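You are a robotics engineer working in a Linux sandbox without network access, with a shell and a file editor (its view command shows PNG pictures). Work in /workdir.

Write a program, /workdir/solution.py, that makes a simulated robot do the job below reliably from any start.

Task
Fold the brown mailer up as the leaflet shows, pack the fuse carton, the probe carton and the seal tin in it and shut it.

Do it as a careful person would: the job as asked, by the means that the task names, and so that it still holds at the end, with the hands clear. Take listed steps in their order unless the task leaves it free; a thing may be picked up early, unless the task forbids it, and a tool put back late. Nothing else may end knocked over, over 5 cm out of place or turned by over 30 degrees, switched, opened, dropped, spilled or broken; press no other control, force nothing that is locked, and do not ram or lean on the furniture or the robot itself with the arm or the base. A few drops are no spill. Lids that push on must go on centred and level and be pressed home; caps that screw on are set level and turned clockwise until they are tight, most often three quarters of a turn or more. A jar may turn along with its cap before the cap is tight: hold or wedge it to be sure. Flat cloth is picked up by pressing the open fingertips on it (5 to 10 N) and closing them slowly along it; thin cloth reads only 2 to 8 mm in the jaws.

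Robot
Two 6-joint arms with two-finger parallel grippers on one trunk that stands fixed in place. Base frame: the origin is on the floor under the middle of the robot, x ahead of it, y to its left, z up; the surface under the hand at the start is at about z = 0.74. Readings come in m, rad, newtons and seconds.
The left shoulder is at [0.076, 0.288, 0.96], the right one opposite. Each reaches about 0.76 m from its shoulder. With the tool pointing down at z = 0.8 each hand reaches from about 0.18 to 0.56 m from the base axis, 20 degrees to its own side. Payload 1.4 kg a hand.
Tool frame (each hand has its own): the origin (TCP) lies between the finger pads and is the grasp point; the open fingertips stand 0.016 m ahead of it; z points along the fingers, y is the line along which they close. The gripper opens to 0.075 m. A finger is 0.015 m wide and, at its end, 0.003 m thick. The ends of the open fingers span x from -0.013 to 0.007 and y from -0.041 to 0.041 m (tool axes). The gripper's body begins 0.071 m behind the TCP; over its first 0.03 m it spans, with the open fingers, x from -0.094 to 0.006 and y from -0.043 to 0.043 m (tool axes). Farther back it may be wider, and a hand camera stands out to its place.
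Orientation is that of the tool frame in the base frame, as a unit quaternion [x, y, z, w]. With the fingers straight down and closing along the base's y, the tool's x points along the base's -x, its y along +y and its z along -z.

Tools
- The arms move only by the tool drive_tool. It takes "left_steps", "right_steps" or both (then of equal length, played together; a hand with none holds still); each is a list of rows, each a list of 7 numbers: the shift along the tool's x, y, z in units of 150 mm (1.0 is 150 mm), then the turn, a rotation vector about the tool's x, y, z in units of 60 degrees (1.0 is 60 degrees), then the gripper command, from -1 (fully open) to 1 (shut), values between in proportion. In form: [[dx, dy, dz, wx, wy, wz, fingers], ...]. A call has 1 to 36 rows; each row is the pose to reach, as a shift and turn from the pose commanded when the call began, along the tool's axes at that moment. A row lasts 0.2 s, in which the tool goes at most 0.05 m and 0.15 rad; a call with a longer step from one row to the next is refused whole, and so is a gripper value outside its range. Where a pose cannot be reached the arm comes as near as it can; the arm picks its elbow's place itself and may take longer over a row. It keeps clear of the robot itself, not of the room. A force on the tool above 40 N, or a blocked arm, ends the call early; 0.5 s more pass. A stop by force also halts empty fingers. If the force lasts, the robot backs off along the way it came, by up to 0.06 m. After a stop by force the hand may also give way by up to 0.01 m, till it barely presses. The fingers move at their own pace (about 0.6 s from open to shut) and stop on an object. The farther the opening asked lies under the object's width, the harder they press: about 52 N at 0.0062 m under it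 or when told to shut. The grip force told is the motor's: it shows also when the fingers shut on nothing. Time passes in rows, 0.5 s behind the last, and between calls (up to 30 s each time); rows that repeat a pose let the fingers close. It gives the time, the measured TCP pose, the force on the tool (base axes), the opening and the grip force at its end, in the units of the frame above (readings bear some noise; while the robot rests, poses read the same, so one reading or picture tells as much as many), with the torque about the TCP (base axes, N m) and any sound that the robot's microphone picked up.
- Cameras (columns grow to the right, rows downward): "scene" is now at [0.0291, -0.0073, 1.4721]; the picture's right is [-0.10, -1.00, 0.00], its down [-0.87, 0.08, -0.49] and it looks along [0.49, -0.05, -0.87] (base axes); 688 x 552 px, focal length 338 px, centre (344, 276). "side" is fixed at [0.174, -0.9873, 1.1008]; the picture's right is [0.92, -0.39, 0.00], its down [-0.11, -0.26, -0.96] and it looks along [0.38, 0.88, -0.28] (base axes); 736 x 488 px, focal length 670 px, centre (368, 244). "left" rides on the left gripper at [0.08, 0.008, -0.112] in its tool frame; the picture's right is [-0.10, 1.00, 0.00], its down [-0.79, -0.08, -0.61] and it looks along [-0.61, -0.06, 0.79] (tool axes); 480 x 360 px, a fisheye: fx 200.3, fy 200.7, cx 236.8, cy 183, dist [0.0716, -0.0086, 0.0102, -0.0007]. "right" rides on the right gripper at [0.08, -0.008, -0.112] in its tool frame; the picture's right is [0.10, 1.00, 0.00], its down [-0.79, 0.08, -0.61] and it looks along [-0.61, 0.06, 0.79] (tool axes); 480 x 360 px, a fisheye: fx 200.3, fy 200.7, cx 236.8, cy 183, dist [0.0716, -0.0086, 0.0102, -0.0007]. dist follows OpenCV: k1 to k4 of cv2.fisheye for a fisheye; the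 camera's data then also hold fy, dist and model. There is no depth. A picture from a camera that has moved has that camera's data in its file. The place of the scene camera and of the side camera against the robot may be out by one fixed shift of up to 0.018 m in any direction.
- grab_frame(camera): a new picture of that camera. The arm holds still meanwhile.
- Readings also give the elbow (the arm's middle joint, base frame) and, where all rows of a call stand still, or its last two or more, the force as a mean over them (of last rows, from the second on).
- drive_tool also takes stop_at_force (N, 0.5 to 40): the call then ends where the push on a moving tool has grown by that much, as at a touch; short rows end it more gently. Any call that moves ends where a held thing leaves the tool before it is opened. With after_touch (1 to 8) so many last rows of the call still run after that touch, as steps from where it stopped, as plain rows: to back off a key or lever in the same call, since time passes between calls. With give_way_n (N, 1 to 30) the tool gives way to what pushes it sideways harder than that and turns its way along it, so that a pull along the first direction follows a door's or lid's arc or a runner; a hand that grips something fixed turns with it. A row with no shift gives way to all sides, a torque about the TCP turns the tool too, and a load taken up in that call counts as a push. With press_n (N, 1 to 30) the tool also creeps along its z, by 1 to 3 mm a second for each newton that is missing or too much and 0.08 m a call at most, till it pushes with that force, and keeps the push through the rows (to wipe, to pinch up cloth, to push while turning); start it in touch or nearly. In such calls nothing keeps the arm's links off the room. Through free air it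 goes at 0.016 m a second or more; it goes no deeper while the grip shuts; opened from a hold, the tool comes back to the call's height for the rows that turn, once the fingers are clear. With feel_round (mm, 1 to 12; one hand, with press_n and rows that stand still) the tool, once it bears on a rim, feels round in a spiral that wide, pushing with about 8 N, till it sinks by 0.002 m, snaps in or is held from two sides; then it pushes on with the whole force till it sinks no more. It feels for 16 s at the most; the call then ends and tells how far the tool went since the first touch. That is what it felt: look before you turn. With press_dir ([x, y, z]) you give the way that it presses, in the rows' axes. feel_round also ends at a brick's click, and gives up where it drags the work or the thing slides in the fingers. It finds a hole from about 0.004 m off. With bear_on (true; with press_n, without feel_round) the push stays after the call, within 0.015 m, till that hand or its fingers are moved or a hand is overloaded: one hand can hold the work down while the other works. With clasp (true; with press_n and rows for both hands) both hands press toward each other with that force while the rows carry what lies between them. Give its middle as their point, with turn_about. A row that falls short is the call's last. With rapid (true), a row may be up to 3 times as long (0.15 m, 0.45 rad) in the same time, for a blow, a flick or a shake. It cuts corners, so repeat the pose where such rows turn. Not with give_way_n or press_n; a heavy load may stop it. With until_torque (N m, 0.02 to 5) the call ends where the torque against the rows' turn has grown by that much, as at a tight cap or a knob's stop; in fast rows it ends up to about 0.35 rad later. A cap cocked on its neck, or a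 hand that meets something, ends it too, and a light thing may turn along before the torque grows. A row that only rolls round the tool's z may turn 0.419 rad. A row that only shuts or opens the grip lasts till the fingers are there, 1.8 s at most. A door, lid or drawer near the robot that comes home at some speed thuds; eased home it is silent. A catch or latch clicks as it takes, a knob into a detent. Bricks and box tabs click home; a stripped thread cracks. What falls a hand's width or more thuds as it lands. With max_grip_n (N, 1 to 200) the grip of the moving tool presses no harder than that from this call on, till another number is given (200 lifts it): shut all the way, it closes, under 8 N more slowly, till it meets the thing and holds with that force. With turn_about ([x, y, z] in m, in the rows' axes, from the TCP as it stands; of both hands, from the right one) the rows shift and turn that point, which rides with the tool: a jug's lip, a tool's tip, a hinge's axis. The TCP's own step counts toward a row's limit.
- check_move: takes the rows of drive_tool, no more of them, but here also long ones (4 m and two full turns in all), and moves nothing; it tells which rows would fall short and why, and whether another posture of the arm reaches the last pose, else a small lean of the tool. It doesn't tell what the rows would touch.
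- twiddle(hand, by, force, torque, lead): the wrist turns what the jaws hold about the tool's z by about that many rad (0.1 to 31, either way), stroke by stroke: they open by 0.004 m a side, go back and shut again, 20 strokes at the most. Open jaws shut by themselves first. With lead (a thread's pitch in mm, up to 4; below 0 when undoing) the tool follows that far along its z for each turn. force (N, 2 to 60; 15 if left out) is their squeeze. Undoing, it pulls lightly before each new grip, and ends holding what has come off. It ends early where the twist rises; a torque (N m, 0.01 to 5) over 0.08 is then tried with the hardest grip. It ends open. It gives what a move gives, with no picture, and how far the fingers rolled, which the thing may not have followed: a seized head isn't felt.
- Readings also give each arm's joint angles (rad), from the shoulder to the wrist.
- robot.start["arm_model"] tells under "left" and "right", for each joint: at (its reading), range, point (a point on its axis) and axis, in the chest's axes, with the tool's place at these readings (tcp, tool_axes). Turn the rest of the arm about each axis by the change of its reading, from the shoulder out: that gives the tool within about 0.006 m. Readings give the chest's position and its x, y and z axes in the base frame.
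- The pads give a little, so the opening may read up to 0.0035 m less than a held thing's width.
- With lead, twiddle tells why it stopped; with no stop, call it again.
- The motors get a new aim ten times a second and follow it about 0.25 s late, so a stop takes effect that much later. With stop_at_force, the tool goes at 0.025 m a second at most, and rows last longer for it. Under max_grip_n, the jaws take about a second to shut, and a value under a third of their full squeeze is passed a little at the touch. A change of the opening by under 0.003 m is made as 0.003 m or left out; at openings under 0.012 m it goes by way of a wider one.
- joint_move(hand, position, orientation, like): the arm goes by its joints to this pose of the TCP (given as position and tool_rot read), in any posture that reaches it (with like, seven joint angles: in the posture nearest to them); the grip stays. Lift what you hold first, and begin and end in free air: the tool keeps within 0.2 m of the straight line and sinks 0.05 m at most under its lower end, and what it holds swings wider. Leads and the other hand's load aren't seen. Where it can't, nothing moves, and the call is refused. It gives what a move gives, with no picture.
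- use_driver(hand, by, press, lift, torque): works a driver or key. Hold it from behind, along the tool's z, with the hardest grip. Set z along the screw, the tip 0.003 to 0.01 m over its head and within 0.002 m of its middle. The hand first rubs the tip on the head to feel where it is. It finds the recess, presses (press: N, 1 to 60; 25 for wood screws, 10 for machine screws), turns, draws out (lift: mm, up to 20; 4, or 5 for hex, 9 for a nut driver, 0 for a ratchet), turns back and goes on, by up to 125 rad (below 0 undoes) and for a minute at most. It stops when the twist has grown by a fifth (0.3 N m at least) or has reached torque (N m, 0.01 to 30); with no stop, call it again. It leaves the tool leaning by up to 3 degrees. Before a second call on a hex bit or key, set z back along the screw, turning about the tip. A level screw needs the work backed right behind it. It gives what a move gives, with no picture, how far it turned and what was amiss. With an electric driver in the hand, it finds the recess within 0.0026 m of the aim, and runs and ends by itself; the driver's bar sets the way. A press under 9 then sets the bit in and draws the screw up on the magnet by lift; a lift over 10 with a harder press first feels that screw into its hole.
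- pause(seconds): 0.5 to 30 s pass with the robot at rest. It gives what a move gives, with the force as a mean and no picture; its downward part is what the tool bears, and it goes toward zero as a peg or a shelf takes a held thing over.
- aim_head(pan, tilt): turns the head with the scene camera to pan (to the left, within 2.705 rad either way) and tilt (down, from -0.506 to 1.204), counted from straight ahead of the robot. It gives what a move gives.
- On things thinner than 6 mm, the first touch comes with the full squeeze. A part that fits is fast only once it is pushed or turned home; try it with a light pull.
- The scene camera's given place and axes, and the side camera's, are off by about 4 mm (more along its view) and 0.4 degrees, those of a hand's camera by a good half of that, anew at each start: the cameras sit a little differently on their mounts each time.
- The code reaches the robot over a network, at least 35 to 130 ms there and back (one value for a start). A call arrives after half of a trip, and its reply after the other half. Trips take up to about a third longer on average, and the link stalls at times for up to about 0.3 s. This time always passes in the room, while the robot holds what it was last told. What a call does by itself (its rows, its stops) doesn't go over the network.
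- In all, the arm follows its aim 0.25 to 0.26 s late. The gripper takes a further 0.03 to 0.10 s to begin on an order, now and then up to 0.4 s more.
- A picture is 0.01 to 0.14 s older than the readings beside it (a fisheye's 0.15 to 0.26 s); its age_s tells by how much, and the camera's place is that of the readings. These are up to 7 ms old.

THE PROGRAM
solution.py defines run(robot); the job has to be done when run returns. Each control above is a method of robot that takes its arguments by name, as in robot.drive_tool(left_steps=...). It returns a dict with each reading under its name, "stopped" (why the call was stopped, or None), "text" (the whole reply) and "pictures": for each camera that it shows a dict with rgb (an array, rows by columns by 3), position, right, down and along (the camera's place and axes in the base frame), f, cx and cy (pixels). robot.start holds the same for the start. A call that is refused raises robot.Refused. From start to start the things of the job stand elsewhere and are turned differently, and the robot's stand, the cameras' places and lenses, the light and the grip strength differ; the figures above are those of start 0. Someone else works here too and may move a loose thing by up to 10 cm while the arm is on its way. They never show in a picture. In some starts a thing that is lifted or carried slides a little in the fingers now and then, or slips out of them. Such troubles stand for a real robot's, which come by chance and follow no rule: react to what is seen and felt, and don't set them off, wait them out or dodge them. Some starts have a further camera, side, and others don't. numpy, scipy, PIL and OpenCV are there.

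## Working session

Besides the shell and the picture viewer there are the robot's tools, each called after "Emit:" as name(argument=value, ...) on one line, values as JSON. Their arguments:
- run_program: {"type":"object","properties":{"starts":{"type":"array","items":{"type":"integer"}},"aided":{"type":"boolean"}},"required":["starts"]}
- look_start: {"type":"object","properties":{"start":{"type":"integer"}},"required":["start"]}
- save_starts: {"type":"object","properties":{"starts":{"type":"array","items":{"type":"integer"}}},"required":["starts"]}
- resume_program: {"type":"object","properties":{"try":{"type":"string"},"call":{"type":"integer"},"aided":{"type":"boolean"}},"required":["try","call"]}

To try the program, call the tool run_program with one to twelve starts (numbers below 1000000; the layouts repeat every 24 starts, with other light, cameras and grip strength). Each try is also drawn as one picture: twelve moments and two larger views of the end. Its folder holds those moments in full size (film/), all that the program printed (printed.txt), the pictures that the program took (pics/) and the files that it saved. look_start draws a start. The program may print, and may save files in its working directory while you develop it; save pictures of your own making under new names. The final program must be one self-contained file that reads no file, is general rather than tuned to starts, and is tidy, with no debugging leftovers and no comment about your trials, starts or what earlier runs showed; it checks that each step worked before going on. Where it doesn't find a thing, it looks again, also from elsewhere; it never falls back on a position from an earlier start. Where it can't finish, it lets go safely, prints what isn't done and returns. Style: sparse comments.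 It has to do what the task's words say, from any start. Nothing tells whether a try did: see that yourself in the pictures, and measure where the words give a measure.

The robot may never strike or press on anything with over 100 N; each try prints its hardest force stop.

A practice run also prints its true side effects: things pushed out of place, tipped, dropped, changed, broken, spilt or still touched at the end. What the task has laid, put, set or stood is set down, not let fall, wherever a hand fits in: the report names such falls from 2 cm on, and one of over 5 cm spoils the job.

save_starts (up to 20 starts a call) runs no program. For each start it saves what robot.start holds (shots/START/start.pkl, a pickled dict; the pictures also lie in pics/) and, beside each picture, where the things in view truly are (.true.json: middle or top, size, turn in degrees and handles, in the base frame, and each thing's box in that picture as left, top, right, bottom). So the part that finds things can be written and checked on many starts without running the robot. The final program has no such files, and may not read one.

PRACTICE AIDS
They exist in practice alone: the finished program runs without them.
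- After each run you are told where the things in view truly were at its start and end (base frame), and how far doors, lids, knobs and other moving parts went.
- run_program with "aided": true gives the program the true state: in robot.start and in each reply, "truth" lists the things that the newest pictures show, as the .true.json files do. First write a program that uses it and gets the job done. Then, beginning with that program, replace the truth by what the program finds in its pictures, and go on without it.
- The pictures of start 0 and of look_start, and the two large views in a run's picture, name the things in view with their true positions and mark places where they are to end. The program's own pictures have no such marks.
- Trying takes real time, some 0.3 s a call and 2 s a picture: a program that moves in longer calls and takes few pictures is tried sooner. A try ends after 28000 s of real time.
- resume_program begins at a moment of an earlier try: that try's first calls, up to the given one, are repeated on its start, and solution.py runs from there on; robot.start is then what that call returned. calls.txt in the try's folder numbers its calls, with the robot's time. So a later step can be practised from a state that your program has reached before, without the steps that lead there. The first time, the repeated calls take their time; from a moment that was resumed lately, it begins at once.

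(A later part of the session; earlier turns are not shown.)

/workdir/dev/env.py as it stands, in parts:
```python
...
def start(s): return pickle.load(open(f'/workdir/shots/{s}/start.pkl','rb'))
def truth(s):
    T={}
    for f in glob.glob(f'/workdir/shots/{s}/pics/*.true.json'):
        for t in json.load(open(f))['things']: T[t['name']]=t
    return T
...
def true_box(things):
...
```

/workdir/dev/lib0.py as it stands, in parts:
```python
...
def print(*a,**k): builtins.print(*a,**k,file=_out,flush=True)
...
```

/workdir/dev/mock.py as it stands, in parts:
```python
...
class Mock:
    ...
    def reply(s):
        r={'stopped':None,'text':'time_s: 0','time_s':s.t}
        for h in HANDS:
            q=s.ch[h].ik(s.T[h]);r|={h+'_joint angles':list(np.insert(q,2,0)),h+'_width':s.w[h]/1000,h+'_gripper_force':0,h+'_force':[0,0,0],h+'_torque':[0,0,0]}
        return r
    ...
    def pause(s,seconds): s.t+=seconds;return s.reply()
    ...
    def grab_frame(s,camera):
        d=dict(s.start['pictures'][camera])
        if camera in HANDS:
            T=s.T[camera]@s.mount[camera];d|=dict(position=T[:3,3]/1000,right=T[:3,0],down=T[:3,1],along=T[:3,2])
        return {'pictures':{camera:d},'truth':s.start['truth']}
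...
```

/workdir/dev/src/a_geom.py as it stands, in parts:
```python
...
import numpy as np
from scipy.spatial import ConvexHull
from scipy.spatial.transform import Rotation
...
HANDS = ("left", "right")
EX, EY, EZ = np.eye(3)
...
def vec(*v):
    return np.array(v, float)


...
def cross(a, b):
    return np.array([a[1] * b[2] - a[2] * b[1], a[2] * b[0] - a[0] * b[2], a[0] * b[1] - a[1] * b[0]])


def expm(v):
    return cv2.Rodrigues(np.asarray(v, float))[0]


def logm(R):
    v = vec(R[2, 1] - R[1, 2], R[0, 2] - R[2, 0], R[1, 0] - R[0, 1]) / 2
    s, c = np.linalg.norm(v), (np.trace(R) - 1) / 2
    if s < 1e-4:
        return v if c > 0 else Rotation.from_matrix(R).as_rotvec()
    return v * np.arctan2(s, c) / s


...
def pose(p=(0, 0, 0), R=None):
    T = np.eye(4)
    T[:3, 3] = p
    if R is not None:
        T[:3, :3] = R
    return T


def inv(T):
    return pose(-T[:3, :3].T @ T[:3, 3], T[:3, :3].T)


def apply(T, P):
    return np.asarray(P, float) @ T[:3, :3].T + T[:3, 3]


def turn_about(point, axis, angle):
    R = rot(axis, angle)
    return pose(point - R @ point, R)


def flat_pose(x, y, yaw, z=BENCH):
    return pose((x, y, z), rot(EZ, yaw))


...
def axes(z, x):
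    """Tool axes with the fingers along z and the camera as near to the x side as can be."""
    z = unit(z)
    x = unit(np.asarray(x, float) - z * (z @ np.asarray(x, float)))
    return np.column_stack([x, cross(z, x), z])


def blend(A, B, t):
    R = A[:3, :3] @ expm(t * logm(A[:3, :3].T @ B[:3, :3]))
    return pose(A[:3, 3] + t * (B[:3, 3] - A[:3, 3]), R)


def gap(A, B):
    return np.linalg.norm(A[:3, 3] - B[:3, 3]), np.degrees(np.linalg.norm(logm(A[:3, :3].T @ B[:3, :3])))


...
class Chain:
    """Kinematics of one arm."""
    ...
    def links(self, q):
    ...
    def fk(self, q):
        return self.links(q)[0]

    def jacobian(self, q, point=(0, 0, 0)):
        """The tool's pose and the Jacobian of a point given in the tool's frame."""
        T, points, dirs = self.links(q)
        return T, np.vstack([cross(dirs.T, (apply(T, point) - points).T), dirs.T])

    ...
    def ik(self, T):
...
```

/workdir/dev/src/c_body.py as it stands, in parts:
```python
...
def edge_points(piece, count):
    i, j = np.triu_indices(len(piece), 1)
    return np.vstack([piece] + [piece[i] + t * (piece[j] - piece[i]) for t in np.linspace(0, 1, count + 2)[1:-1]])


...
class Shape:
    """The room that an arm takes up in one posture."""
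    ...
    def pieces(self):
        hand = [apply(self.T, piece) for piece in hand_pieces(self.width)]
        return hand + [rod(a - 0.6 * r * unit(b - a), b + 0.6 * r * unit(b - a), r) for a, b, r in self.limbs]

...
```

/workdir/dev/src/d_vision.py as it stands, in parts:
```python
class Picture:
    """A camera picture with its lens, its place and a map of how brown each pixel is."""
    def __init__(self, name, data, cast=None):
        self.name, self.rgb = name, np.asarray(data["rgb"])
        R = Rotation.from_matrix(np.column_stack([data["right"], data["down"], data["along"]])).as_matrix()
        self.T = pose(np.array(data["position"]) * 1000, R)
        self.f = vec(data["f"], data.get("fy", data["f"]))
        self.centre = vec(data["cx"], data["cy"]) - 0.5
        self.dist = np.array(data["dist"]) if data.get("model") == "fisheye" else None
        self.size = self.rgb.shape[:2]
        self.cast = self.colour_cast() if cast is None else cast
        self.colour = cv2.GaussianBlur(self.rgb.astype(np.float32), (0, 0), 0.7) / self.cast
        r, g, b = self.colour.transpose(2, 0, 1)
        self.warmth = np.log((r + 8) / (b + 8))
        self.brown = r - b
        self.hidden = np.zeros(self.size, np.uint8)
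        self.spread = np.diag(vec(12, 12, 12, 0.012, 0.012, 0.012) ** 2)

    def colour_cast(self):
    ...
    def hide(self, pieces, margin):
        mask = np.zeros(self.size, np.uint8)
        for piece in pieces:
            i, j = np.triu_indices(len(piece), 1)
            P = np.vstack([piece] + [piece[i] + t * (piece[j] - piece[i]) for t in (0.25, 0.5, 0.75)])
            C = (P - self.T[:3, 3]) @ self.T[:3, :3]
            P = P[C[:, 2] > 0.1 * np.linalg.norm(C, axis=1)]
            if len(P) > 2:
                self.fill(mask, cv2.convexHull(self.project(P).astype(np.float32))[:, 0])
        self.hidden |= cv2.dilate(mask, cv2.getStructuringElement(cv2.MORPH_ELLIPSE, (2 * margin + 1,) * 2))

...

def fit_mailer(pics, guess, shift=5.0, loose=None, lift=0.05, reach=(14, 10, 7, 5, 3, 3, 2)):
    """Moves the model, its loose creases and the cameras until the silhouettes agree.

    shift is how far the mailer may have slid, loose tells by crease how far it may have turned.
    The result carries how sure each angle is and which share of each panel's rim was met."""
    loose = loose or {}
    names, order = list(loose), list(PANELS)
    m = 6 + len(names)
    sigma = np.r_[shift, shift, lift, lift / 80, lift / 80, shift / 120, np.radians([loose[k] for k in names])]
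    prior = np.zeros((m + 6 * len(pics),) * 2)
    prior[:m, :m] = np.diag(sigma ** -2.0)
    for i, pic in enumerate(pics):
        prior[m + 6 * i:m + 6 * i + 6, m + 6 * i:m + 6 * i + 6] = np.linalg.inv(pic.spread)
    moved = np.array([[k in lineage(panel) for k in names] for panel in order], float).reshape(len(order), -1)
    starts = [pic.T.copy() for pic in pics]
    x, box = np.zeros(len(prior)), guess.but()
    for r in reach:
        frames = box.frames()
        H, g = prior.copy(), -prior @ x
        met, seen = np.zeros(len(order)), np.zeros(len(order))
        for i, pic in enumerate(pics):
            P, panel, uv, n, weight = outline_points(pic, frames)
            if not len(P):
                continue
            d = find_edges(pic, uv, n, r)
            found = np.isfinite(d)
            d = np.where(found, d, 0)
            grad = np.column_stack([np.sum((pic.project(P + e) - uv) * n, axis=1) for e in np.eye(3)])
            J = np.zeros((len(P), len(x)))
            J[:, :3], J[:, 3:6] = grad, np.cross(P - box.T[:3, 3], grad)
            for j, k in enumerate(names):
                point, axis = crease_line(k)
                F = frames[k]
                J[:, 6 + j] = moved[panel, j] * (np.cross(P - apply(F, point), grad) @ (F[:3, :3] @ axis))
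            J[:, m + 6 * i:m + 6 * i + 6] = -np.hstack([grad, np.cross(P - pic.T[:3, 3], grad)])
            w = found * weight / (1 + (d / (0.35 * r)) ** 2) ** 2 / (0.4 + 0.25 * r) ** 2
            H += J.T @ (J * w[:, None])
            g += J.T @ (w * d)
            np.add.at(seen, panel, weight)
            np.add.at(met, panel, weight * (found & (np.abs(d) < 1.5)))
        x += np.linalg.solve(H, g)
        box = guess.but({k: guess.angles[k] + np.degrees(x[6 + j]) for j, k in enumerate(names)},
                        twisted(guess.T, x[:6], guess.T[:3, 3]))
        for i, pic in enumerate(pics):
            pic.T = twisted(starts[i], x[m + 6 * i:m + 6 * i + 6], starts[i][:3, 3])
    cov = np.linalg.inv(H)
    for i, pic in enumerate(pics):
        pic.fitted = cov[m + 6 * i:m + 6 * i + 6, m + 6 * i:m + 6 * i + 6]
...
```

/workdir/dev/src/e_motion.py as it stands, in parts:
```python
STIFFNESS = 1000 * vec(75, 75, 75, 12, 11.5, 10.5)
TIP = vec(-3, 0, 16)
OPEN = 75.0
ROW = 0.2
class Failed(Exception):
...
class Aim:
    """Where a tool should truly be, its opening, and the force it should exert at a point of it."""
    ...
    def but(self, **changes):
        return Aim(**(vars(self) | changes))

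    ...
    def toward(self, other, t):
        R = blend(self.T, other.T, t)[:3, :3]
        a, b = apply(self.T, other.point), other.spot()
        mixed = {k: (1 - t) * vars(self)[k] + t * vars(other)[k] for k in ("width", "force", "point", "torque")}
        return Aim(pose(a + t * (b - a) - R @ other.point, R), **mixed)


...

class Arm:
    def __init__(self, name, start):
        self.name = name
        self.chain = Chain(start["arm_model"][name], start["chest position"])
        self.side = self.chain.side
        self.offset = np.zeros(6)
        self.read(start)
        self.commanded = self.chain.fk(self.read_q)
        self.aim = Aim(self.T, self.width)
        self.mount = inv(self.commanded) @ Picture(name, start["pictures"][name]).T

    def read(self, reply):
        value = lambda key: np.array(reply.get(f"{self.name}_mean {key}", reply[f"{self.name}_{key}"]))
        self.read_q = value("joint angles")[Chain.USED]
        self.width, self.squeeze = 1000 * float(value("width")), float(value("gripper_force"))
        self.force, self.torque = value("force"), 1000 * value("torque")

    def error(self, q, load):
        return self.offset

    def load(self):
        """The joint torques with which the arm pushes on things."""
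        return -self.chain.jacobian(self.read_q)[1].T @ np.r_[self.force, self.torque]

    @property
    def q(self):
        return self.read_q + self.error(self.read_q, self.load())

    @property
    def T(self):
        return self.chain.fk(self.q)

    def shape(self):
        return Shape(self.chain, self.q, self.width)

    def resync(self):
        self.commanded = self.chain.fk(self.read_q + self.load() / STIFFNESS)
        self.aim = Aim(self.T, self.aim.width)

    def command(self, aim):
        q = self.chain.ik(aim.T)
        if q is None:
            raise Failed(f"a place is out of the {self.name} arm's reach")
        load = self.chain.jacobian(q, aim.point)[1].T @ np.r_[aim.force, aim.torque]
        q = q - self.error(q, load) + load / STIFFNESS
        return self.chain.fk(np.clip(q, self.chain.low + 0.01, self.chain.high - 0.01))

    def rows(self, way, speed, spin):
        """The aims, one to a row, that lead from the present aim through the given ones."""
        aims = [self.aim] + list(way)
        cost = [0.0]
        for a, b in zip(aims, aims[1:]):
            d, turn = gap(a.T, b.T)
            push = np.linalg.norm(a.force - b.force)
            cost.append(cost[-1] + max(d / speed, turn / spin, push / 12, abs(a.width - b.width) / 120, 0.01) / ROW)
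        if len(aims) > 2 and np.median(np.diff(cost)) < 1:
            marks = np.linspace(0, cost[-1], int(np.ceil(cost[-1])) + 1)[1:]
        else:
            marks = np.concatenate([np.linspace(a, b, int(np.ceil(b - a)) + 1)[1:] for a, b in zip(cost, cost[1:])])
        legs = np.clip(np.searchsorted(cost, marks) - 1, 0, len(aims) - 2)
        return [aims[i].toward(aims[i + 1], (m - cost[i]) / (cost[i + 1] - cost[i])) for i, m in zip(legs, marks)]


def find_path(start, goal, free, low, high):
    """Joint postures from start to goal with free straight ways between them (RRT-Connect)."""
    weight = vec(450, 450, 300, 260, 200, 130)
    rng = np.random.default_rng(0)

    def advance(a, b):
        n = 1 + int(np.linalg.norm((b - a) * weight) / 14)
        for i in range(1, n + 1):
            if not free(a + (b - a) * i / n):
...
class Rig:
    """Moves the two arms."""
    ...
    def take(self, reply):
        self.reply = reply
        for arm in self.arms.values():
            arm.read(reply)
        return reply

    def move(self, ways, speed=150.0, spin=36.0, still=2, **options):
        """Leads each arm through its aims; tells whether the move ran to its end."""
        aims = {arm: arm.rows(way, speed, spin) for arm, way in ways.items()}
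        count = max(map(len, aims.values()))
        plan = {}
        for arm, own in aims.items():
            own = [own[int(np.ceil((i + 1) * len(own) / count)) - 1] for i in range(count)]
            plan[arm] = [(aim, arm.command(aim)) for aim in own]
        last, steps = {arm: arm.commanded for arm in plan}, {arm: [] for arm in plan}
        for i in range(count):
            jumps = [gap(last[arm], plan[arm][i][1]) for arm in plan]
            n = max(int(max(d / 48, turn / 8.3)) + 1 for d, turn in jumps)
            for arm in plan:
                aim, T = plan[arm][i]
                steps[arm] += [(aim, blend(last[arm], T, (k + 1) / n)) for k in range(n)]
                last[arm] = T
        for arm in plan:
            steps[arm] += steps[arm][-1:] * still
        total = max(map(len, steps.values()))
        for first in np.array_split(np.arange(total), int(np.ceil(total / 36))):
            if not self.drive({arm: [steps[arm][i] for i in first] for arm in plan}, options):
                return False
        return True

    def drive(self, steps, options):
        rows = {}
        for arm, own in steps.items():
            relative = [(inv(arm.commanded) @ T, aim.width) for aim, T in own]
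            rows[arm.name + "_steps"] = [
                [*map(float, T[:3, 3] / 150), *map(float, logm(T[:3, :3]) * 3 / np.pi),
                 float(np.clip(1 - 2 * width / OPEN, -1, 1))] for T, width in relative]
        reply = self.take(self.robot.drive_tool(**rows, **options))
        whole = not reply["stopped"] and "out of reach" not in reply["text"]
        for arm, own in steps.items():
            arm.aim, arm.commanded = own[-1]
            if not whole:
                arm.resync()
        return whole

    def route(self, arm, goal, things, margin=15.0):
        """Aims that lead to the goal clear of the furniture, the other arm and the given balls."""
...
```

```bash
cd /workdir/dev; cat ../runs/011_start*/out.txt; cat > t_cal.py <<'E'
exec(open('/workdir/dev/env.py').read())
from scipy.optimize import least_squares
out={}
for s in (10,23):
    st,data=pickle.load(open(f'/workdir/runs/011_start{s}/data.pkl','rb'));box=true_box(truth(s))
    for h in HANDS:
        arm=Arm(h,st);rows=[];off=np.zeros(6);ims=[]
        for d in data:
            if d['arm']!=h: continue
            best=None
            for o in [off,0*off]:
                pic=Picture(h,d['pic']);Tr=pic.T@inv(arm.mount);q=arm.chain.ik(Tr)
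                pic.hide(Shape(arm.chain,q,d['width']).pieces()[:3],3)
                pic.T=arm.chain.fk(q+o)@arm.mount;pic.spread=np.diag(vec(10,10,10,.06,.06,.06)**2)
                b=fit_mailer([pic],box,shift=.01,reach=(25,20,14,10,7,5,3,3,2,2))
                if best is None or b.match>best[0].match: best=(b,pic)
            b,pic=best
            if b.match>.85:
                off=arm.chain.ik(pic.T@inv(arm.mount))-q
                rows.append(dict(q=q,T=pic.T,cov=pic.fitted,load=d['load'],qc=d['qc'],dq=off,q0=d['q']))
        out[s,h]=(arm,rows)
        D=np.degrees([r['dq'] for r in rows]);print(s,h,len(rows),'mean',D.mean(0),'std',D.std(0),'creep',np.degrees(np.abs([r['q']-r['q0'] for r in rows]).max(0)),'lag',np.degrees(np.abs([r['q']-r['qc'] for r in rows]).mean(0))*10)
pickle.dump({k:(v[1],) for k,v in out.items()},open('/tmp/cal.pkl','wb'))
E
timeout 500 python3 t_cal.py
```

```text
165.5 150
161.4 150
10 left 34 mean [-0.1  0.4 -1.4  2.  -0.  -3.3] std [0.3 0.6 1.  0.7 0.3 0.4] creep [0.2 0.2 0.2 0.3 0.2 0.2] lag [1.7 4.  4.6 4.2 2.5 2.3]
10 right 34 mean [ 1.1 -1.8  2.1 -2.1  2.6  3.1] std [0.3 0.6 1.  0.9 0.3 0.3] creep [0.2 0.2 0.4 0.3 0.2 0.3] lag [1.8 3.6 5.1 3.8 3.1 2.8]
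23 left 34 mean [-2.1  1.2 -1.9  3.  -1.6  0.4] std [0.7 0.9 1.4 1.1 0.6 0.9] creep [0.2 0.5 0.8 0.6 0.3 0.3] lag [1.8 4.1 3.7 3.5 2.7 2.9]
23 right 34 mean [ 0.5 -0.8  1.8 -2.4 -0.4 -3.4] std [0.3 0.4 0.7 0.5 0.3 0.4] creep [0.2 1.  1.8 1.2 0.2 0.3] lag [1.5 4.1 6.1 4.7 2.6 2.7]
```

```bash
cd /workdir/dev; cat > t_cal2.py <<'E'
exec(open('/workdir/dev/env.py').read())
from scipy.optimize import least_squares
np.set_printoptions(precision=2)
C=pickle.load(open('/tmp/cal.pkl','rb'))
def grav(ch,q,m=(1.2,.9,.45,.4,.9)):
    T,p,d=ch.links(q);cs=[(1,.5*(p[1]+p[2])),(2,.5*(p[2]+p[3])),(3,p[4]),(4,p[5]),(5,apply(T,(-35,0,-90)))];tau=np.zeros(6)
    for (j,c),mm in zip(cs,m):
        for i in range(j+1): tau[i]+=d[i]@cross(c-p[i],vec(0,0,-9.81*mm))/1000
    return tau
for (s,h),(rows,) in C.items():
    st=start(s);arm=Arm(h,st);ch=arm.chain
    G=np.array([grav(ch,r['q']) for r in rows]);Q=np.array([r['q'] for r in rows]);S=np.sign([r['qc']-r['q'] for r in rows])
    for mode in ('off','mount','grav','back','scale'):
        lv=('off','mount','grav','back','scale').index(mode)
        def res(x,raw=False):
            R=[];E=[]
            for r,g,sg in zip(rows,G,S):
                q=r['q']+x[:6]+(lv>=2)*x[15:21]*(g-G.mean(0))+(lv>=3)*x[21:27]*np.tanh(g/.1+sg)+(lv>=4)*x[27:33]*(r['q']-Q.mean(0))
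                M=arm.mount@pose(x[6:9],expm(x[9:12])) if lv else arm.mount
                T=flat_pose(x[12],x[13],0,0)@turn_about(vec(400,0,0),EZ,x[14])@ch.fk(q)@M
                e=np.r_[r['T'][:3,3]-T[:3,3],logm(r['T'][:3,:3]@T[:3,:3].T)]
                R.append(np.linalg.solve(np.linalg.cholesky(r['cov']*2+np.diag(vec(.5,.5,.5,.002,.002,.002)**2)),e))
                tip=apply(inv(arm.mount),TIP);E.append(np.r_[apply(r['T'],tip)-apply(T,tip),np.degrees(e[3:])])
            if raw: return np.array(E)
            return np.r_[np.concatenate(R),x/np.r_[[.05]*6,[2]*3,[.004]*3,1,1,.3,[.02]*6,[.005]*6,[.02]*6]]
        f=least_squares(res,np.zeros(33),x_scale='jac',loss='soft_l1');E=res(f.x,True);x=f.x
        print(s,h[0],mode,int(f.cost),'rms',np.sqrt((E**2).mean(0)),*([np.degrees(x[:6])] if lv==0 else ['m',x[6:9],np.degrees(x[9:12])] if lv==1 else [np.degrees(x[15:21])] if lv==2 else [np.degrees(x[15:21]),np.degrees(x[21:27])] if lv==3 else [100*x[27:]]))
    print('  Gstd',G.std(0),G.mean(0),'fit sd',np.sqrt(np.median([np.diag(r['cov']) for r in rows],0))*[1,1,1,57,57,57])
E
timeout 500 python3 t_cal2.py
```

```text
10 l off 197 rms [1.7  1.94 1.44 0.41 0.31 0.18] [-0.16 -0.11 -0.43  1.3  -0.13 -3.15]
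10 l mount 84 rms [0.8  0.9  0.99 0.23 0.26 0.15] m [-0.28  3.23 -4.67] [ 0.27 -0.23 -0.11]
10 l grav 67 rms [0.67 0.87 0.97 0.2  0.19 0.16] [-0.    0.04  0.01  0.4   0.34  0.07]
10 l back 60 rms [0.65 0.79 0.97 0.21 0.17 0.13] [ 0.    0.04 -0.01  0.34  0.26 -0.04] [-0.07  0.   -0.    0.13  0.05 -0.06]
10 l scale 57 rms [0.62 0.77 0.94 0.22 0.16 0.13] [-0.28  0.54  0.13 -0.03 -0.3  -0.06]
  Gstd [0.   2.32 0.56 0.49 0.3  0.03] [0.   9.39 5.21 0.47 0.07 0.  ] fit sd [0.77 0.75 0.73 0.14 0.15 0.08]
10 r off 174 rms [1.15 1.68 2.05 0.36 0.28 0.18] [ 0.49 -0.51  0.34 -1.73  2.23  2.4 ]
10 r mount 128 rms [0.83 1.29 1.57 0.31 0.3  0.16] m [-0.58  1.92 -4.04] [-0.15  0.02  0.06]
10 r grav 79 rms [0.67 0.95 1.35 0.26 0.26 0.16] [ 0.    0.08  0.08  0.37  0.24 -1.1 ]
10 r back 73 rms [0.64 0.83 1.33 0.25 0.26 0.16] [ 0.    0.08  0.06  0.25  0.29 -0.94] [-0.09 -0.01  0.01  0.11 -0.03 -0.04]
10 r scale 72 rms [0.63 0.82 1.33 0.25 0.25 0.16] [-0.11  0.1  -0.37 -0.53  0.24  0.01]
  Gstd [0.   2.37 0.59 0.41 0.26 0.02] [0.   9.51 5.17 0.38 0.06 0.  ] fit sd [0.63 0.66 0.5  0.13 0.12 0.08]
23 l off 255 rms [2.55 2.37 1.87 0.49 0.31 0.19] [-1.86  0.02  0.04  2.18 -1.64  1.69]
23 l mount 151 rms [1.32 1.18 1.61 0.47 0.31 0.18] m [ 2.58 -0.55 -3.65] [-0.04 -0.09 -0.17]
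23 l grav 123 rms [1.08 1.06 1.53 0.45 0.26 0.19] [-0.    0.06  0.02  0.51  0.05 -0.52]
23 l back 118 rms [1.04 1.06 1.54 0.45 0.26 0.18] [ 0.    0.05  0.01  0.35  0.03 -0.58] [-0.08 -0.    0.    0.11  0.01 -0.03]
23 l scale 109 rms [1.06 1.04 1.4  0.46 0.26 0.16] [-0.55  1.59  0.41 -0.15 -0.01  0.11]
  Gstd [0.   2.44 0.56 0.45 0.29 0.02] [0.   8.79 5.   0.28 0.03 0.  ] fit sd [0.67 0.64 0.44 0.12 0.12 0.07]
23 r off 170 rms [1.13 1.51 1.56 0.32 0.31 0.23] [-0.01  0.01  0.58 -1.93 -0.71 -4.11]
23 r mount 142 rms [0.9  1.3  1.28 0.25 0.31 0.24] m [ 1.48  0.54 -0.72] [ 0.17 -0.02 -0.08]
23 r grav 108 rms [0.82 1.01 1.05 0.23 0.21 0.24] [-0.    0.06  0.22  0.13 -0.25  0.39]
23 r back 97 rms [0.77 0.87 1.06 0.22 0.18 0.23] [-0.    0.06  0.17 -0.03 -0.46  0.14] [-0.06 -0.    0.01  0.26  0.12  0.07]
23 r scale 94 rms [0.8  0.81 1.05 0.23 0.18 0.22] [-0.36 -0.57 -0.23 -0.45  0.95 -0.04]
  Gstd [0.   2.15 0.52 0.53 0.23 0.02] [ 0.    9.96  5.32  0.46  0.07 -0.  ] fit sd [0.8  0.54 0.6  0.12 0.12 0.09]
```

```bash
cd /workdir/dev
cat > t_cal3.py <<'E'
exec(open('/workdir/dev/env.py').read())
exec(open('t_cal2.py').read().split("for (s,h),(rows,)")[0].split('\n',1)[1])
fe=find_edges
for s in (10,23):
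  st,data=pickle.load(open(f'/workdir/runs/011_start{s}/data.pkl','rb'));box=true_box(truth(s))
  for h in HANDS:
    arm=Arm(h,st);ch=arm.chain;ds=[d for d in data if d['arm']==h];pics=[]
    for d,r in zip(ds,C[s,h][0]):
        pic=Picture(h,d['pic']);pic.hide(Shape(ch,r['q'],d['width']).pieces()[:3],3);pic.spread=np.diag(vec(10,10,10,.06,.06,.06)**2);pics.append((pic,r))
    for bias,fs in ((0,1),(.4,1),(.8,1),(0,.993),(0,1.007)):
        find_edges=lambda *a: fe(*a)+bias
        rows=[]
        for pic,r in pics:
            pic.T=r['T'].copy();f0=pic.f;pic.f=f0*fs;fit_mailer([pic],box,shift=.01,reach=(4,3,2,2));pic.f=f0;rows.append(r|dict(T=pic.T,cov=pic.fitted))
        G=np.array([grav(ch,r['q']) for r in rows]);G=(G-G.mean(0))*np.radians([0,.06,.06,.3,.3,.3])
        def res(x,raw=False):
            R=[];E=[]
            for r,g in zip(rows,G):
                T=flat_pose(x[12],x[13],0,0)@turn_about(vec(400,0,0),EZ,x[14])@ch.fk(r['q']+x[:6]+g)@arm.mount@pose(x[6:9],expm(x[9:12]))
                e=np.r_[r['T'][:3,3]-T[:3,3],logm(r['T'][:3,:3]@T[:3,:3].T)]
                R.append(np.linalg.solve(np.linalg.cholesky(r['cov']*2+np.diag(vec(.5,.5,.5,.002,.002,.002)**2)),e))
                tip=apply(inv(arm.mount),TIP);E.append(apply(r['T'],tip)-apply(T,tip))
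            if raw: return np.array(E)
            return np.r_[np.concatenate(R),x/np.r_[[.05]*6,[4]*3,[.006]*3,1,1,.3]]
        f=least_squares(res,np.zeros(15),x_scale='jac',loss='soft_l1');E=res(f.x,True);x=f.x
        print(s,h[0],bias,fs,int(f.cost),np.sqrt((E**2).mean(0)),'m',x[6:9],'off',np.degrees(x[:6]))
E
timeout 550 python3 t_cal3.py
```

```text
10 l 0 1 71 [0.72 0.84 1.13] m [-0.08  2.69 -3.63] off [-0.04 -0.03  0.16  0.57 -0.01 -3.16]
10 l 0.4 1 78 [1.11 0.97 1.14] m [-0.23  3.09 -2.77] off [ 0.02  0.01  0.25  0.53  0.03 -3.14]
10 l 0.8 1 101 [1.52 1.28 1.31] m [-0.3   3.54 -2.2 ] off [ 0.06  0.07  0.3   0.5   0.08 -3.12]
10 l 0 0.993 68 [0.76 0.83 1.04] m [-0.09  2.74 -1.86] off [-0.   -0.02  0.21  0.55  0.03 -3.13]
10 l 0 1.007 83 [0.74 0.91 1.27] m [-0.03  2.62 -5.34] off [-0.07 -0.05  0.12  0.58 -0.04 -3.17]
10 r 0 1 84 [0.7  0.98 1.44] m [-0.68  1.08 -2.69] off [ 0.79 -0.6   1.   -2.16  2.35  2.47]
10 r 0.4 1 101 [0.91 1.32 1.72] m [-0.47  1.64 -2.25] off [ 0.89 -0.49  1.09 -2.19  2.34  2.44]
10 r 0.8 1 119 [1.1  1.68 1.94] m [-0.34  1.99 -2.05] off [ 0.9  -0.36  1.1  -2.23  2.36  2.44]
10 r 0 0.993 85 [0.75 0.97 1.38] m [-0.61  1.34 -1.21] off [ 0.84 -0.57  1.06 -2.17  2.35  2.47]
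10 r 0 1.007 94 [0.7  1.   1.47] m [-0.78  0.84 -4.08] off [ 0.76 -0.64  0.96 -2.16  2.36  2.46]
23 l 0 1 128 [1.14 1.04 1.51] m [ 2.81 -1.07 -2.87] off [-1.36 -0.26  0.78  1.62 -1.55  1.95]
23 l 0.4 1 136 [1.61 1.23 1.48] m [ 2.69 -0.63 -2.13] off [-1.33 -0.15  0.86  1.58 -1.6   1.95]
23 l 0.8 1 149 [2.02 1.45 1.52] m [ 2.63 -0.29 -1.83] off [-1.31 -0.02  0.91  1.5  -1.62  1.96]
23 l 0 0.993 126 [1.17 1.01 1.43] m [ 2.74 -0.92 -1.34] off [-1.32 -0.22  0.84  1.56 -1.52  1.96]
23 l 0 1.007 135 [1.1  1.03 1.54] m [ 2.83 -1.29 -4.35] off [-1.4  -0.29  0.71  1.69 -1.58  1.95]
23 r 0 1 115 [0.85 1.06 1.11] m [ 1.19 -0.33  0.92] off [-0.06 -0.31  0.76 -1.86 -0.74 -4.28]
23 r 0.4 1 127 [0.91 1.49 1.11] m [1.16 0.11 1.28] off [ 0.08 -0.22  0.78 -1.82 -0.72 -4.27]
23 r 0.8 1 146 [1.   1.95 1.28] m [1.25 0.52 1.63] off [ 0.14 -0.08  0.67 -1.73 -0.72 -4.26]
23 r 0 0.993 116 [0.79 1.1  1.1 ] m [ 1.15 -0.04  2.33] off [ 0.03 -0.27  0.8  -1.84 -0.72 -4.29]
23 r 0 1.007 122 [0.94 1.09 1.17] m [ 1.22 -0.63 -0.46] off [-0.15 -0.35  0.72 -1.88 -0.75 -4.25]
```

```bash
cd /workdir/dev; cat > t_lag.py <<'E'
exec(open('/workdir/dev/env.py').read())
exec(open('t_cal2.py').read().split("for (s,h),(rows,)")[0].split('\n',1)[1])
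im=np.full((4*220,6*220,3),255,'u1')
for k,((s,h),(rows,)) in enumerate(C.items()):
    ch=Arm(h,start(s)).chain
    Q=np.array([r['qc'] for r in rows]);L=np.degrees([r['qc']-r['q0'] for r in rows])[1:];D=np.degrees(np.diff(Q,axis=0));G=np.array([grav(ch,q) for q in Q])[1:]
    o=[]
    for j in range(6):
        A=np.c_[np.tanh(D[:,j]/2),np.ones(len(D))];x=np.linalg.lstsq(A,L[:,j],rcond=None)[0];o.append((*x,np.std(L[:,j]-A@x)))
        x0,y0=j*220+110,k*220+110;cv2.line(im,(x0-100,y0),(x0+100,y0),(180,)*3);cv2.line(im,(x0,y0-100),(x0,y0+100),(180,)*3)
        for a,b in zip(D[:,j],L[:,j]): cv2.circle(im,(int(x0+np.clip(a*2.5,-100,100)),int(y0-b*80)),2,(200,0,0),-1)
    print(s,h,*np.array(o).T)
    print('   FK(q)-cam q',np.degrees(np.mean([r['q']-r['q0'] for r in rows],0)),np.degrees(np.std([r['q']-r['q0'] for r in rows],0)), 'load-K*lag',np.std([r['load']-STIFFNESS*(r['qc']-r['q0']) for r in rows],0)/1000,np.mean([r['load']-STIFFNESS*(r['qc']-r['q0']) for r in rows],0)/1000)
cv2.imwrite('/workdir/pics/m.png',im)
E
python3 t_lag.py
```

```text
10 left [0.08 0.4  0.21 0.33 0.27 0.2 ] [ 0.06 -0.06  0.08 -0.1  -0.07  0.07] [0.21 0.35 0.58 0.39 0.21 0.22]
   FK(q)-cam q [ 0.03 -0.03  0.07  0.    0.04  0.01] [0.07 0.08 0.1  0.11 0.09 0.07] load-K*lag [0.35 0.8  0.9  0.49 0.07 0.1 ] [-0.07 -0.05 -0.2  -0.08  0.   -0.02]
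10 right [0.13 0.39 0.3  0.18 0.34 0.25] [ 0.02  0.05  0.02 -0.11  0.03  0.06] [0.16 0.34 0.63 0.43 0.18 0.2 ]
   FK(q)-cam q [ 0.06 -0.05  0.11 -0.05  0.05  0.08] [0.08 0.06 0.12 0.11 0.1  0.1 ] load-K*lag [0.37 0.86 0.91 0.59 0.09 0.09] [-0.02 -0.23 -0.21 -0.1  -0.   -0.  ]
23 left [0.14 0.41 0.3  0.2  0.27 0.29] [-0.02  0.03 -0.13  0.01 -0.02 -0.04] [0.18 0.34 0.35 0.33 0.13 0.2 ]
   FK(q)-cam q [ 0.03  0.07 -0.12  0.13 -0.    0.03] [0.07 0.11 0.17 0.17 0.09 0.09] load-K*lag [0.3  0.83 0.48 0.46 0.08 0.09] [ 0.01 -0.06  0.17 -0.01 -0.    0.01]
23 right [0.08 0.33 0.23 0.11 0.29 0.2 ] [-0.    0.09 -0.22  0.13 -0.02 -0.01] [0.16 0.27 0.51 0.38 0.14 0.25]
   FK(q)-cam q [ 0.05 -0.14  0.27 -0.21 -0.01  0.05] [0.08 0.22 0.4  0.27 0.08 0.11] load-K*lag [0.33 0.73 0.85 0.54 0.1  0.09] [ 0.05 -0.16  0.28 -0.06 -0.01  0.  ]
```

View /workdir/pics/m.png

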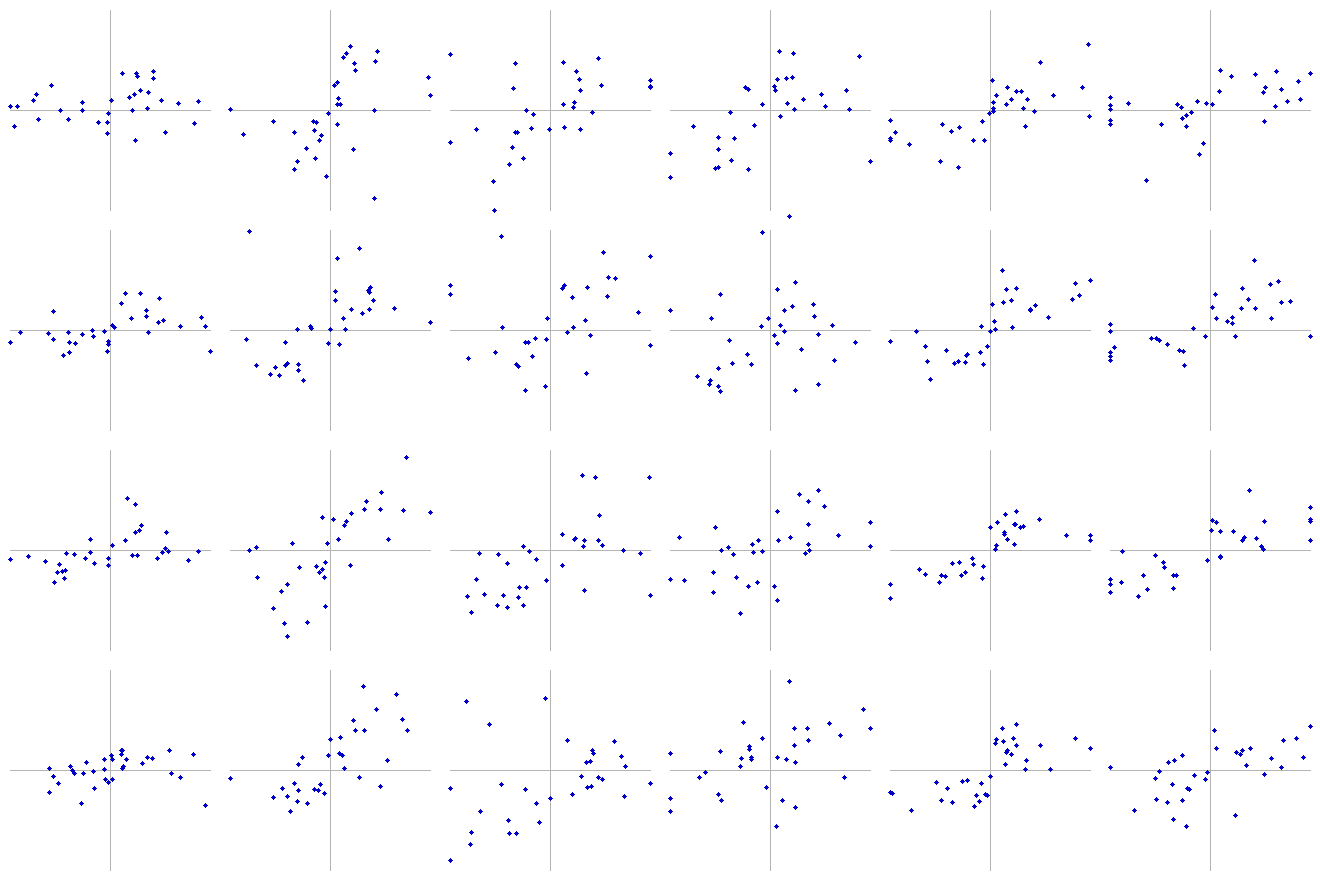

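```bash
cd /workdir/dev; python3 - <<'E'
s=open('src/e_motion.py').read()
a=s.index('class Arm:');b=s.index('    def rows(self, way')
s=s[:a]+'''class Arm:
    """One arm, with what separates its readings and commands from where it truly is."""

    def __init__(self, name, start):
        self.name = name
        self.chain = Chain(start["arm_model"][name], start["chest position"])
        self.side = self.chain.side
        self.offset, self.lead = np.zeros(6), np.zeros(6)
        self.read(start)
        self.commanded = self.chain.fk(self.read_q)
        self.aim = Aim(self.T, self.width)
        self.mount = inv(self.commanded) @ Picture(name, start["pictures"][name]).T

    def read(self, reply):
        def value(key):
            return np.array(reply.get(f"{self.name}_mean {key}", reply[f"{self.name}_{key}"]))

        self.read_q = self.chain.ik(pose(1000 * value("position"), Rotation.from_quat(value("tool_rot")).as_matrix()))
        if self.read_q is None:
            self.read_q = value("joint angles")[Chain.USED]
        self.width, self.squeeze = 1000 * float(value("width")), float(value("gripper_force"))
        self.felt = np.r_[value("force"), 1000 * value("torque")]

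    def error(self, q, load):
        T, points, dirs = self.chain.links(q)
        centres = np.vstack([(points[1:3] + points[2:4]) / 2, points[4:], apply(T, (-35, 0, -90))])
        moments = MASSES * (centres - points[:, None]).transpose(2, 0, 1) * np.triu(np.ones((6, 5)), -1)
        weight = 9.81 * (dirs[:, 1] * moments[0].sum(1) - dirs[:, 0] * moments[1].sum(1))
        return self.offset + FLEX * (weight - USUAL_WEIGHT - load)

    def load(self):
        """The joint torques with which the arm pushes on things."""
        q = self.chain.ik(self.commanded)
        return np.zeros(6) if q is None else STIFFNESS * (q - self.lead - self.read_q)

    @property
    def q(self):
        return self.read_q + self.error(self.read_q, self.load())

    @property
    def T(self):
        return self.chain.fk(self.q)

    def spot(self, point=None):
        return apply(self.T, self.aim.point if point is None else point)

    def push(self):
        """The force that the fingertips exert."""
        J = self.chain.jacobian(self.q, self.aim.point)[1][:3]
        return np.linalg.lstsq(J.T / FRICTION[:, None] / STIFFNESS[:, None], self.load() / FRICTION / STIFFNESS, None)[0]

    def shape(self):
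        return Shape(self.chain, self.q, self.width)

    def resync(self):
        load = -self.chain.jacobian(self.read_q)[1].T @ self.felt
        self.commanded, self.lead = self.chain.fk(self.read_q + load / STIFFNESS), np.zeros(6)
        self.aim = Aim(self.T, self.aim.width, point=self.aim.point)

    def commands(self, aims):
        """For each aim, the lead that overcomes the joints' friction and the pose to command."""
        out, lead, before = [], self.lead, self.chain.ik(self.aim.T)
        for aim in aims:
            q = self.chain.ik(aim.T)
            if q is None:
                raise Failed(f"a place is out of the {self.name} arm's reach")
            if before is not None:
                lead = np.clip(lead + 1.5 * (q - before), -FRICTION, FRICTION)
            load = self.chain.jacobian(q, aim.point)[1].T @ np.r_[aim.force, aim.torque]
            before, q = q, q - self.error(q, load) + load / STIFFNESS + lead
            out.append((aim, lead, self.chain.fk(np.clip(q, self.chain.low + 0.01, self.chain.high - 0.01))))
        return out

'''+s[b:]
s=s.replace('''TIP = vec(-3, 0, 16)
''','''FRICTION = np.radians([0.15, 0.42, 0.38, 0.33, 0.28, 0.25])
FLEX = np.radians([0.06, 0.06, 0.06, 0.3, 0.3, 0.3]) / 1000
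MASSES, USUAL_WEIGHT = vec(1.2, 0.9, 0.45, 0.4, 0.9), vec(0, 9300, 5100, 400, 0, 0)
TIP = vec(-3, 0, 16)
''')
a=s.index('        if len(aims) > 2 and np.median');b=s.index('def find_path')
s=s[:a]+'''        return aims, np.array(cost) / cost[-1], cost[-1]


def along(aims, marks, t):
    i = int(np.clip(np.searchsorted(marks, t) - 1, 0, len(aims) - 2))
    return aims[i].toward(aims[i + 1], (t - marks[i]) / (marks[i + 1] - marks[i]))


'''+s[b:]
s=s.replace('''    def rows(self, way, speed, spin):
        """The aims, one to a row, that lead from the present aim through the given ones."""''','''    def timed(self, way, speed, spin):
        """The aims from the present one on, the share of the time at which each is due, and the rows needed."""''')
a=s.index('        aims = {arm: arm.rows(way');b=s.index('        for arm in plan:\n            steps[arm] += steps[arm][-1:]')
s=s[:a]+'''        timed = {arm: arm.timed(way, speed, spin) for arm, way in ways.items()}
        pace = np.ones(int(np.ceil(max(rows for _, _, rows in timed.values()))))
        times = np.cumsum(np.r_[0.4, pace, 0.4, 0.15] if speed > 60 else pace)
        plan = {}
        for arm, (aims, marks, _) in timed.items():
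            shares = (times / times[-1]) if len(aims) == 2 or len(ways) == 1 else None
            if shares is None:
                shares = np.interp(times / times[-1], np.linspace(0, 1, len(marks)), marks)
            plan[arm] = arm.commands([along(aims, marks, t) for t in shares])
        last, steps = {arm: arm.commanded for arm in plan}, {arm: [] for arm in plan}
        for i in range(len(times)):
            jumps = [gap(last[arm], plan[arm][i][2]) for arm in plan]
            n = max(int(max(d / 48, turn / 8.3)) + 1 for d, turn in jumps)
            for arm in plan:
                aim, lead, T = plan[arm][i]
                steps[arm] += [(aim, lead, blend(last[arm], T, (k + 1) / n)) for k in range(n)]
                last[arm] = T
'''+s[b:]
s=s.replace('''aim.width) for aim, T in own]''','''aim.width) for aim, _, T in own]''')
s=s.replace('''        for arm, own in steps.items():
            arm.aim, arm.commanded = own[-1]
''','''        if not whole:
            self.take(self.robot.pause(seconds=0.8))
        for arm, own in steps.items():
            arm.aim, arm.lead, arm.commanded = own[-1]
''')
s=s.replace("still=2, **options","still=1, **options")
open('src/e_motion.py','w').write(s)

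s=open('src/d_vision.py').read()
s=s.replace('''        self.spread = np.diag(vec(12, 12, 12, 0.012, 0.012, 0.012) ** 2)
''','''        self.spread = np.diag(vec(0.8, 0.8, 0.8, 0.003, 0.003, 0.003) ** 2)
''')
s=s.replace('''            i, j = np.triu_indices(len(piece), 1)
            P = np.vstack([piece] + [piece[i] + t * (piece[j] - piece[i]) for t in (0.25, 0.5, 0.75)])
''','''            P = edge_points(piece, 3)
''')
s=s.replace("lift=0.05, reach=(14, 10, 7, 5, 3, 3, 2)):","lift=0.05, reach=(10, 7, 5, 3, 3, 2), spread=None):")
s=s.replace('''    for i, pic in enumerate(pics):
        prior[m + 6 * i:m + 6 * i + 6, m + 6 * i:m + 6 * i + 6] = np.linalg.inv(pic.spread)
''','''    prior[m:, m:] = np.linalg.inv(block_diag(*[pic.spread for pic in pics]) if spread is None else spread)
''')
s=s.replace('''    for i, pic in enumerate(pics):
        pic.fitted = cov[m + 6 * i:m + 6 * i + 6, m + 6 * i:m + 6 * i + 6]
''','''    box.camera_shift, box.camera_cov = x[m:], cov[m:, m:]
''')
s=s.replace('''            np.add.at(seen, panel, weight)
''','''            pic.match = np.sum(weight * (found & (np.abs(d) < 1.5))) / max(weight.sum(), 1)
            np.add.at(seen, panel, weight)
''').replace('''            if not len(P):
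                continue
''','''            pic.match = 0.0
            if not len(P):
                continue
''')
open('src/d_vision.py','w').write(s)
E
sed -i 's/^from scipy.spatial import ConvexHull/from scipy.linalg import block_diag\nfrom scipy.spatial import ConvexHull/' src/a_geom.py
cat > src/f_eyes.py <<'E'


class Eyes:
    """Takes pictures, and learns from them how far the joints' readings and the cameras' places are off."""

    def __init__(self, rig):
        self.rig = rig
        arm = np.r_[np.radians([1.2, 1.0, 1.2, 2.5, 2.5, 3.0]), 2.5, 2.5, 2.5, 0.004, 0.004, 0.004]
        self.errors = np.zeros(30)
        self.cov = np.diag(np.r_[arm, arm, 10, 10, 10, 0.007, 0.007, 0.007] ** 2)

    def picture(self, name, data=None):
        pic = Picture(name, data or self.rig.robot.grab_frame(camera=name)["pictures"][name])
        pic.given = pic.T.copy()
        self.place(pic)
        for arm in self.rig.arms.values():
            pieces = arm.shape().pieces()
            pic.hide(pieces[:3] if arm.name == name else pieces, 3 if name in (arm.name, "scene") else 5)
        pic.hide([PLATE], 3)
        return pic

    def place(self, pic):
        pic.gain = np.zeros((6, 30))
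        if pic.name == "scene":
            R = pic.given[:3, :3]
            pic.T = pose(pic.given[:3, 3] + self.errors[24:27], R @ expm(self.errors[27:]))
            pic.gain[:, 24:] = block_diag(np.eye(3), R)
            pic.spread = np.diag(vec(0.3, 0.3, 0.3, 0.0004, 0.0004, 0.0004) ** 2)
            return
        arm, k = self.rig.arms[pic.name], 12 * HANDS.index(pic.name)
        q = arm.chain.ik(pic.given @ inv(arm.mount))
        q = arm.read_q if q is None else q
        T, J = arm.chain.jacobian(q + arm.error(q, arm.load()), arm.mount[:3, 3])
        pic.T = T @ arm.mount @ pose(self.errors[k + 6:k + 9], expm(self.errors[k + 9:k + 12]))
        pic.gain[:, k:k + 12] = np.hstack([J, block_diag(pic.T[:3, :3], pic.T[:3, :3])])

    def learn(self, pics, box, shift=15.0):
        """Fits the flat blank in pictures taken at one moment and refines the calibration by it."""
        A = np.vstack([pic.gain for pic in pics])
        S = A @ self.cov @ A.T + 2 * block_diag(*[pic.spread for pic in pics])
        wide = np.sqrt(S.diagonal().reshape(-1, 6)[:, 3:].max()) > 0.02
        fitted = fit_mailer(pics, box, shift, reach=(25, 20, 14, 10, 7, 5, 3, 3, 2)[0 if wide else 3:], spread=S)
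        good = [pic for pic in pics if pic.match > 0.8]
        if len(good) < len(pics):
            for pic in good:
                self.place(pic)
            return self.learn(good, box, shift) if good else None
        K = self.cov @ A.T @ np.linalg.inv(S)
        self.errors = self.errors + K @ fitted.camera_shift
        self.cov = self.cov - K @ (S - fitted.camera_cov) @ K.T
        for k, arm in enumerate(self.rig.arms.values()):
            before = arm.T
            arm.offset = self.errors[12 * k:12 * k + 6]
            arm.aim = arm.aim.but(T=arm.T @ inv(before) @ arm.aim.T)
        return fitted

    def doubt(self, arm, q):
        """How far off the fingertips may be in this posture, in mm."""
        k = 12 * HANDS.index(arm.name)
        J = arm.chain.jacobian(q, TIP)[1][:3]
        return np.sqrt(np.trace(J @ self.cov[k:k + 6, k:k + 6] @ J.T))
E
cat > t_learn.py <<'E'
exec(open('/workdir/dev/env.py').read())
np.set_printoptions(precision=2)
for s in (10,23):
    st,data=pickle.load(open(f'/workdir/runs/011_start{s}/data.pkl','rb'));tb=true_box(truth(s))
    class R: start=st
    rig=Rig(R);eyes=Eyes(rig)
    box=eyes.learn([eyes.picture(c,st['pictures'][c]) for c in('scene','left','right')],tb.but(T=flat_pose(5,-6,0,0)@tb.T))
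    sc=eyes.picture('scene',st['pictures']['scene'])
    D={h:[d for d in data if d['arm']==h] for h in HANDS}
    for i in (None,3,11,20,27,33,7,15):
        if i is not None:
            pics=[sc];eyes.place(sc)
            for h,arm in rig.arms.items():
                d=D[h][i];arm.read_q=d['q'];arm.commanded=arm.chain.fk(d['q']);arm.width=d['width'];pics.append(Picture(h,d['pic']));p=pics[-1];p.given=p.T.copy();eyes.place(p);p.hide(arm.shape().pieces()[:3],3)
            box=eyes.learn(pics,box)
        print(s,i,round(box.match,2),box.T[:2,3]-tb.T[:2,3],np.degrees(rig.left.offset),np.degrees(rig.right.offset),np.array([eyes.doubt(a,a.chain.ik(pose((380,0,760),axes(-EZ,-EX)))) for a in rig.arms.values()]))
E
timeout 100 python3 t_learn.py
```

```text
10 None 1.0 [ 0.54 -2.19] [ 0.28  0.12 -0.69  1.4  -0.54 -2.35] [ 0.07 -0.73 -0.24 -1.11  1.71  1.63] [8.   7.55]
10 3 0.99 [2.15 3.33] [-0.68 -0.13 -0.72  1.53 -0.17 -3.28] [ 0.98 -0.74  0.19 -1.38  1.96  2.53] [4.76 4.82]
10 11 0.99 [1.69 3.4 ] [-0.58 -0.05 -0.93  1.62  0.01 -3.03] [ 1.24 -0.77  0.39 -1.41  2.11  2.6 ] [4.12 3.94]
10 20 1.0 [0.74 2.14] [-0.29 -0.21 -0.29  1.14  0.   -2.78] [ 1.08 -0.68  0.72 -1.73  2.1   2.46] [3.2  3.12]
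10 27 1.0 [1.53 2.52] [-0.47 -0.13 -0.41  1.05 -0.08 -3.04] [ 1.14 -0.54  0.52 -1.68  2.21  2.54] [2.83 2.94]
10 33 1.0 [1.28 2.11] [-0.42 -0.07 -0.35  0.92 -0.05 -2.96] [ 1.08 -0.7   0.68 -1.71  2.21  2.44] [2.53 2.32]
10 7 1.0 [1.33 2.48] [-0.53 -0.01 -0.49  1.08 -0.07 -3.11] [ 1.15 -0.67  0.66 -1.74  2.22  2.51] [2.22 2.16]
10 15 1.0 [1.11 2.78] [-0.49 -0.03 -0.47  1.06 -0.05 -3.06] [ 1.11 -0.67  0.67 -1.72  2.23  2.47] [2.02 1.92]
23 None 0.99 [-1.72  1.18] [-1.63  0.29 -0.28  2.21 -1.26  1.16] [ 1.23 -0.26  0.38 -1.23 -0.57 -2.61] [7.98 7.4 ]
23 3 0.99 [-0.94  2.36] [-2.01  0.24 -0.31  2.26 -1.36  1.11] [ 0.53 -0.39  0.63 -1.73 -0.67 -3.85] [5.13 4.39]
23 11 0.99 [-3.83  3.58] [-2.11  0.26 -0.46  2.64 -1.24  1.28] [ 0.75 -0.7   1.03 -1.79 -0.68 -3.79] [4.72 3.95]
23 20 0.99 [-2.    2.85] [-1.99  0.47 -0.48  2.45 -1.15  1.45] [ 0.93 -0.6   1.09 -2.08 -0.62 -3.67] [3.29 3.05]
23 27 1.0 [-3.1   3.11] [-2.03  0.3  -0.43  2.56 -1.17  1.44] [ 0.84 -0.65  1.15 -2.   -0.73 -3.81] [2.67 2.53]
23 33 1.0 [-2.73  4.79] [-2.15  0.04 -0.03  2.33 -1.32  1.32] [ 0.99 -0.55  0.94 -1.91 -0.67 -3.79] [2.48 2.29]
23 7 0.99 [-2.67  5.01] [-2.18  0.11 -0.07  2.33 -1.29  1.36] [ 0.92 -0.55  0.88 -1.83 -0.69 -3.88] [2.28 2.04]
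23 15 0.99 [-2.95  4.01] [-2.12  0.1   0.    2.21 -1.34  1.51] [ 0.8  -0.58  0.92 -1.86 -0.75 -4.06] [2.1  1.85]
```

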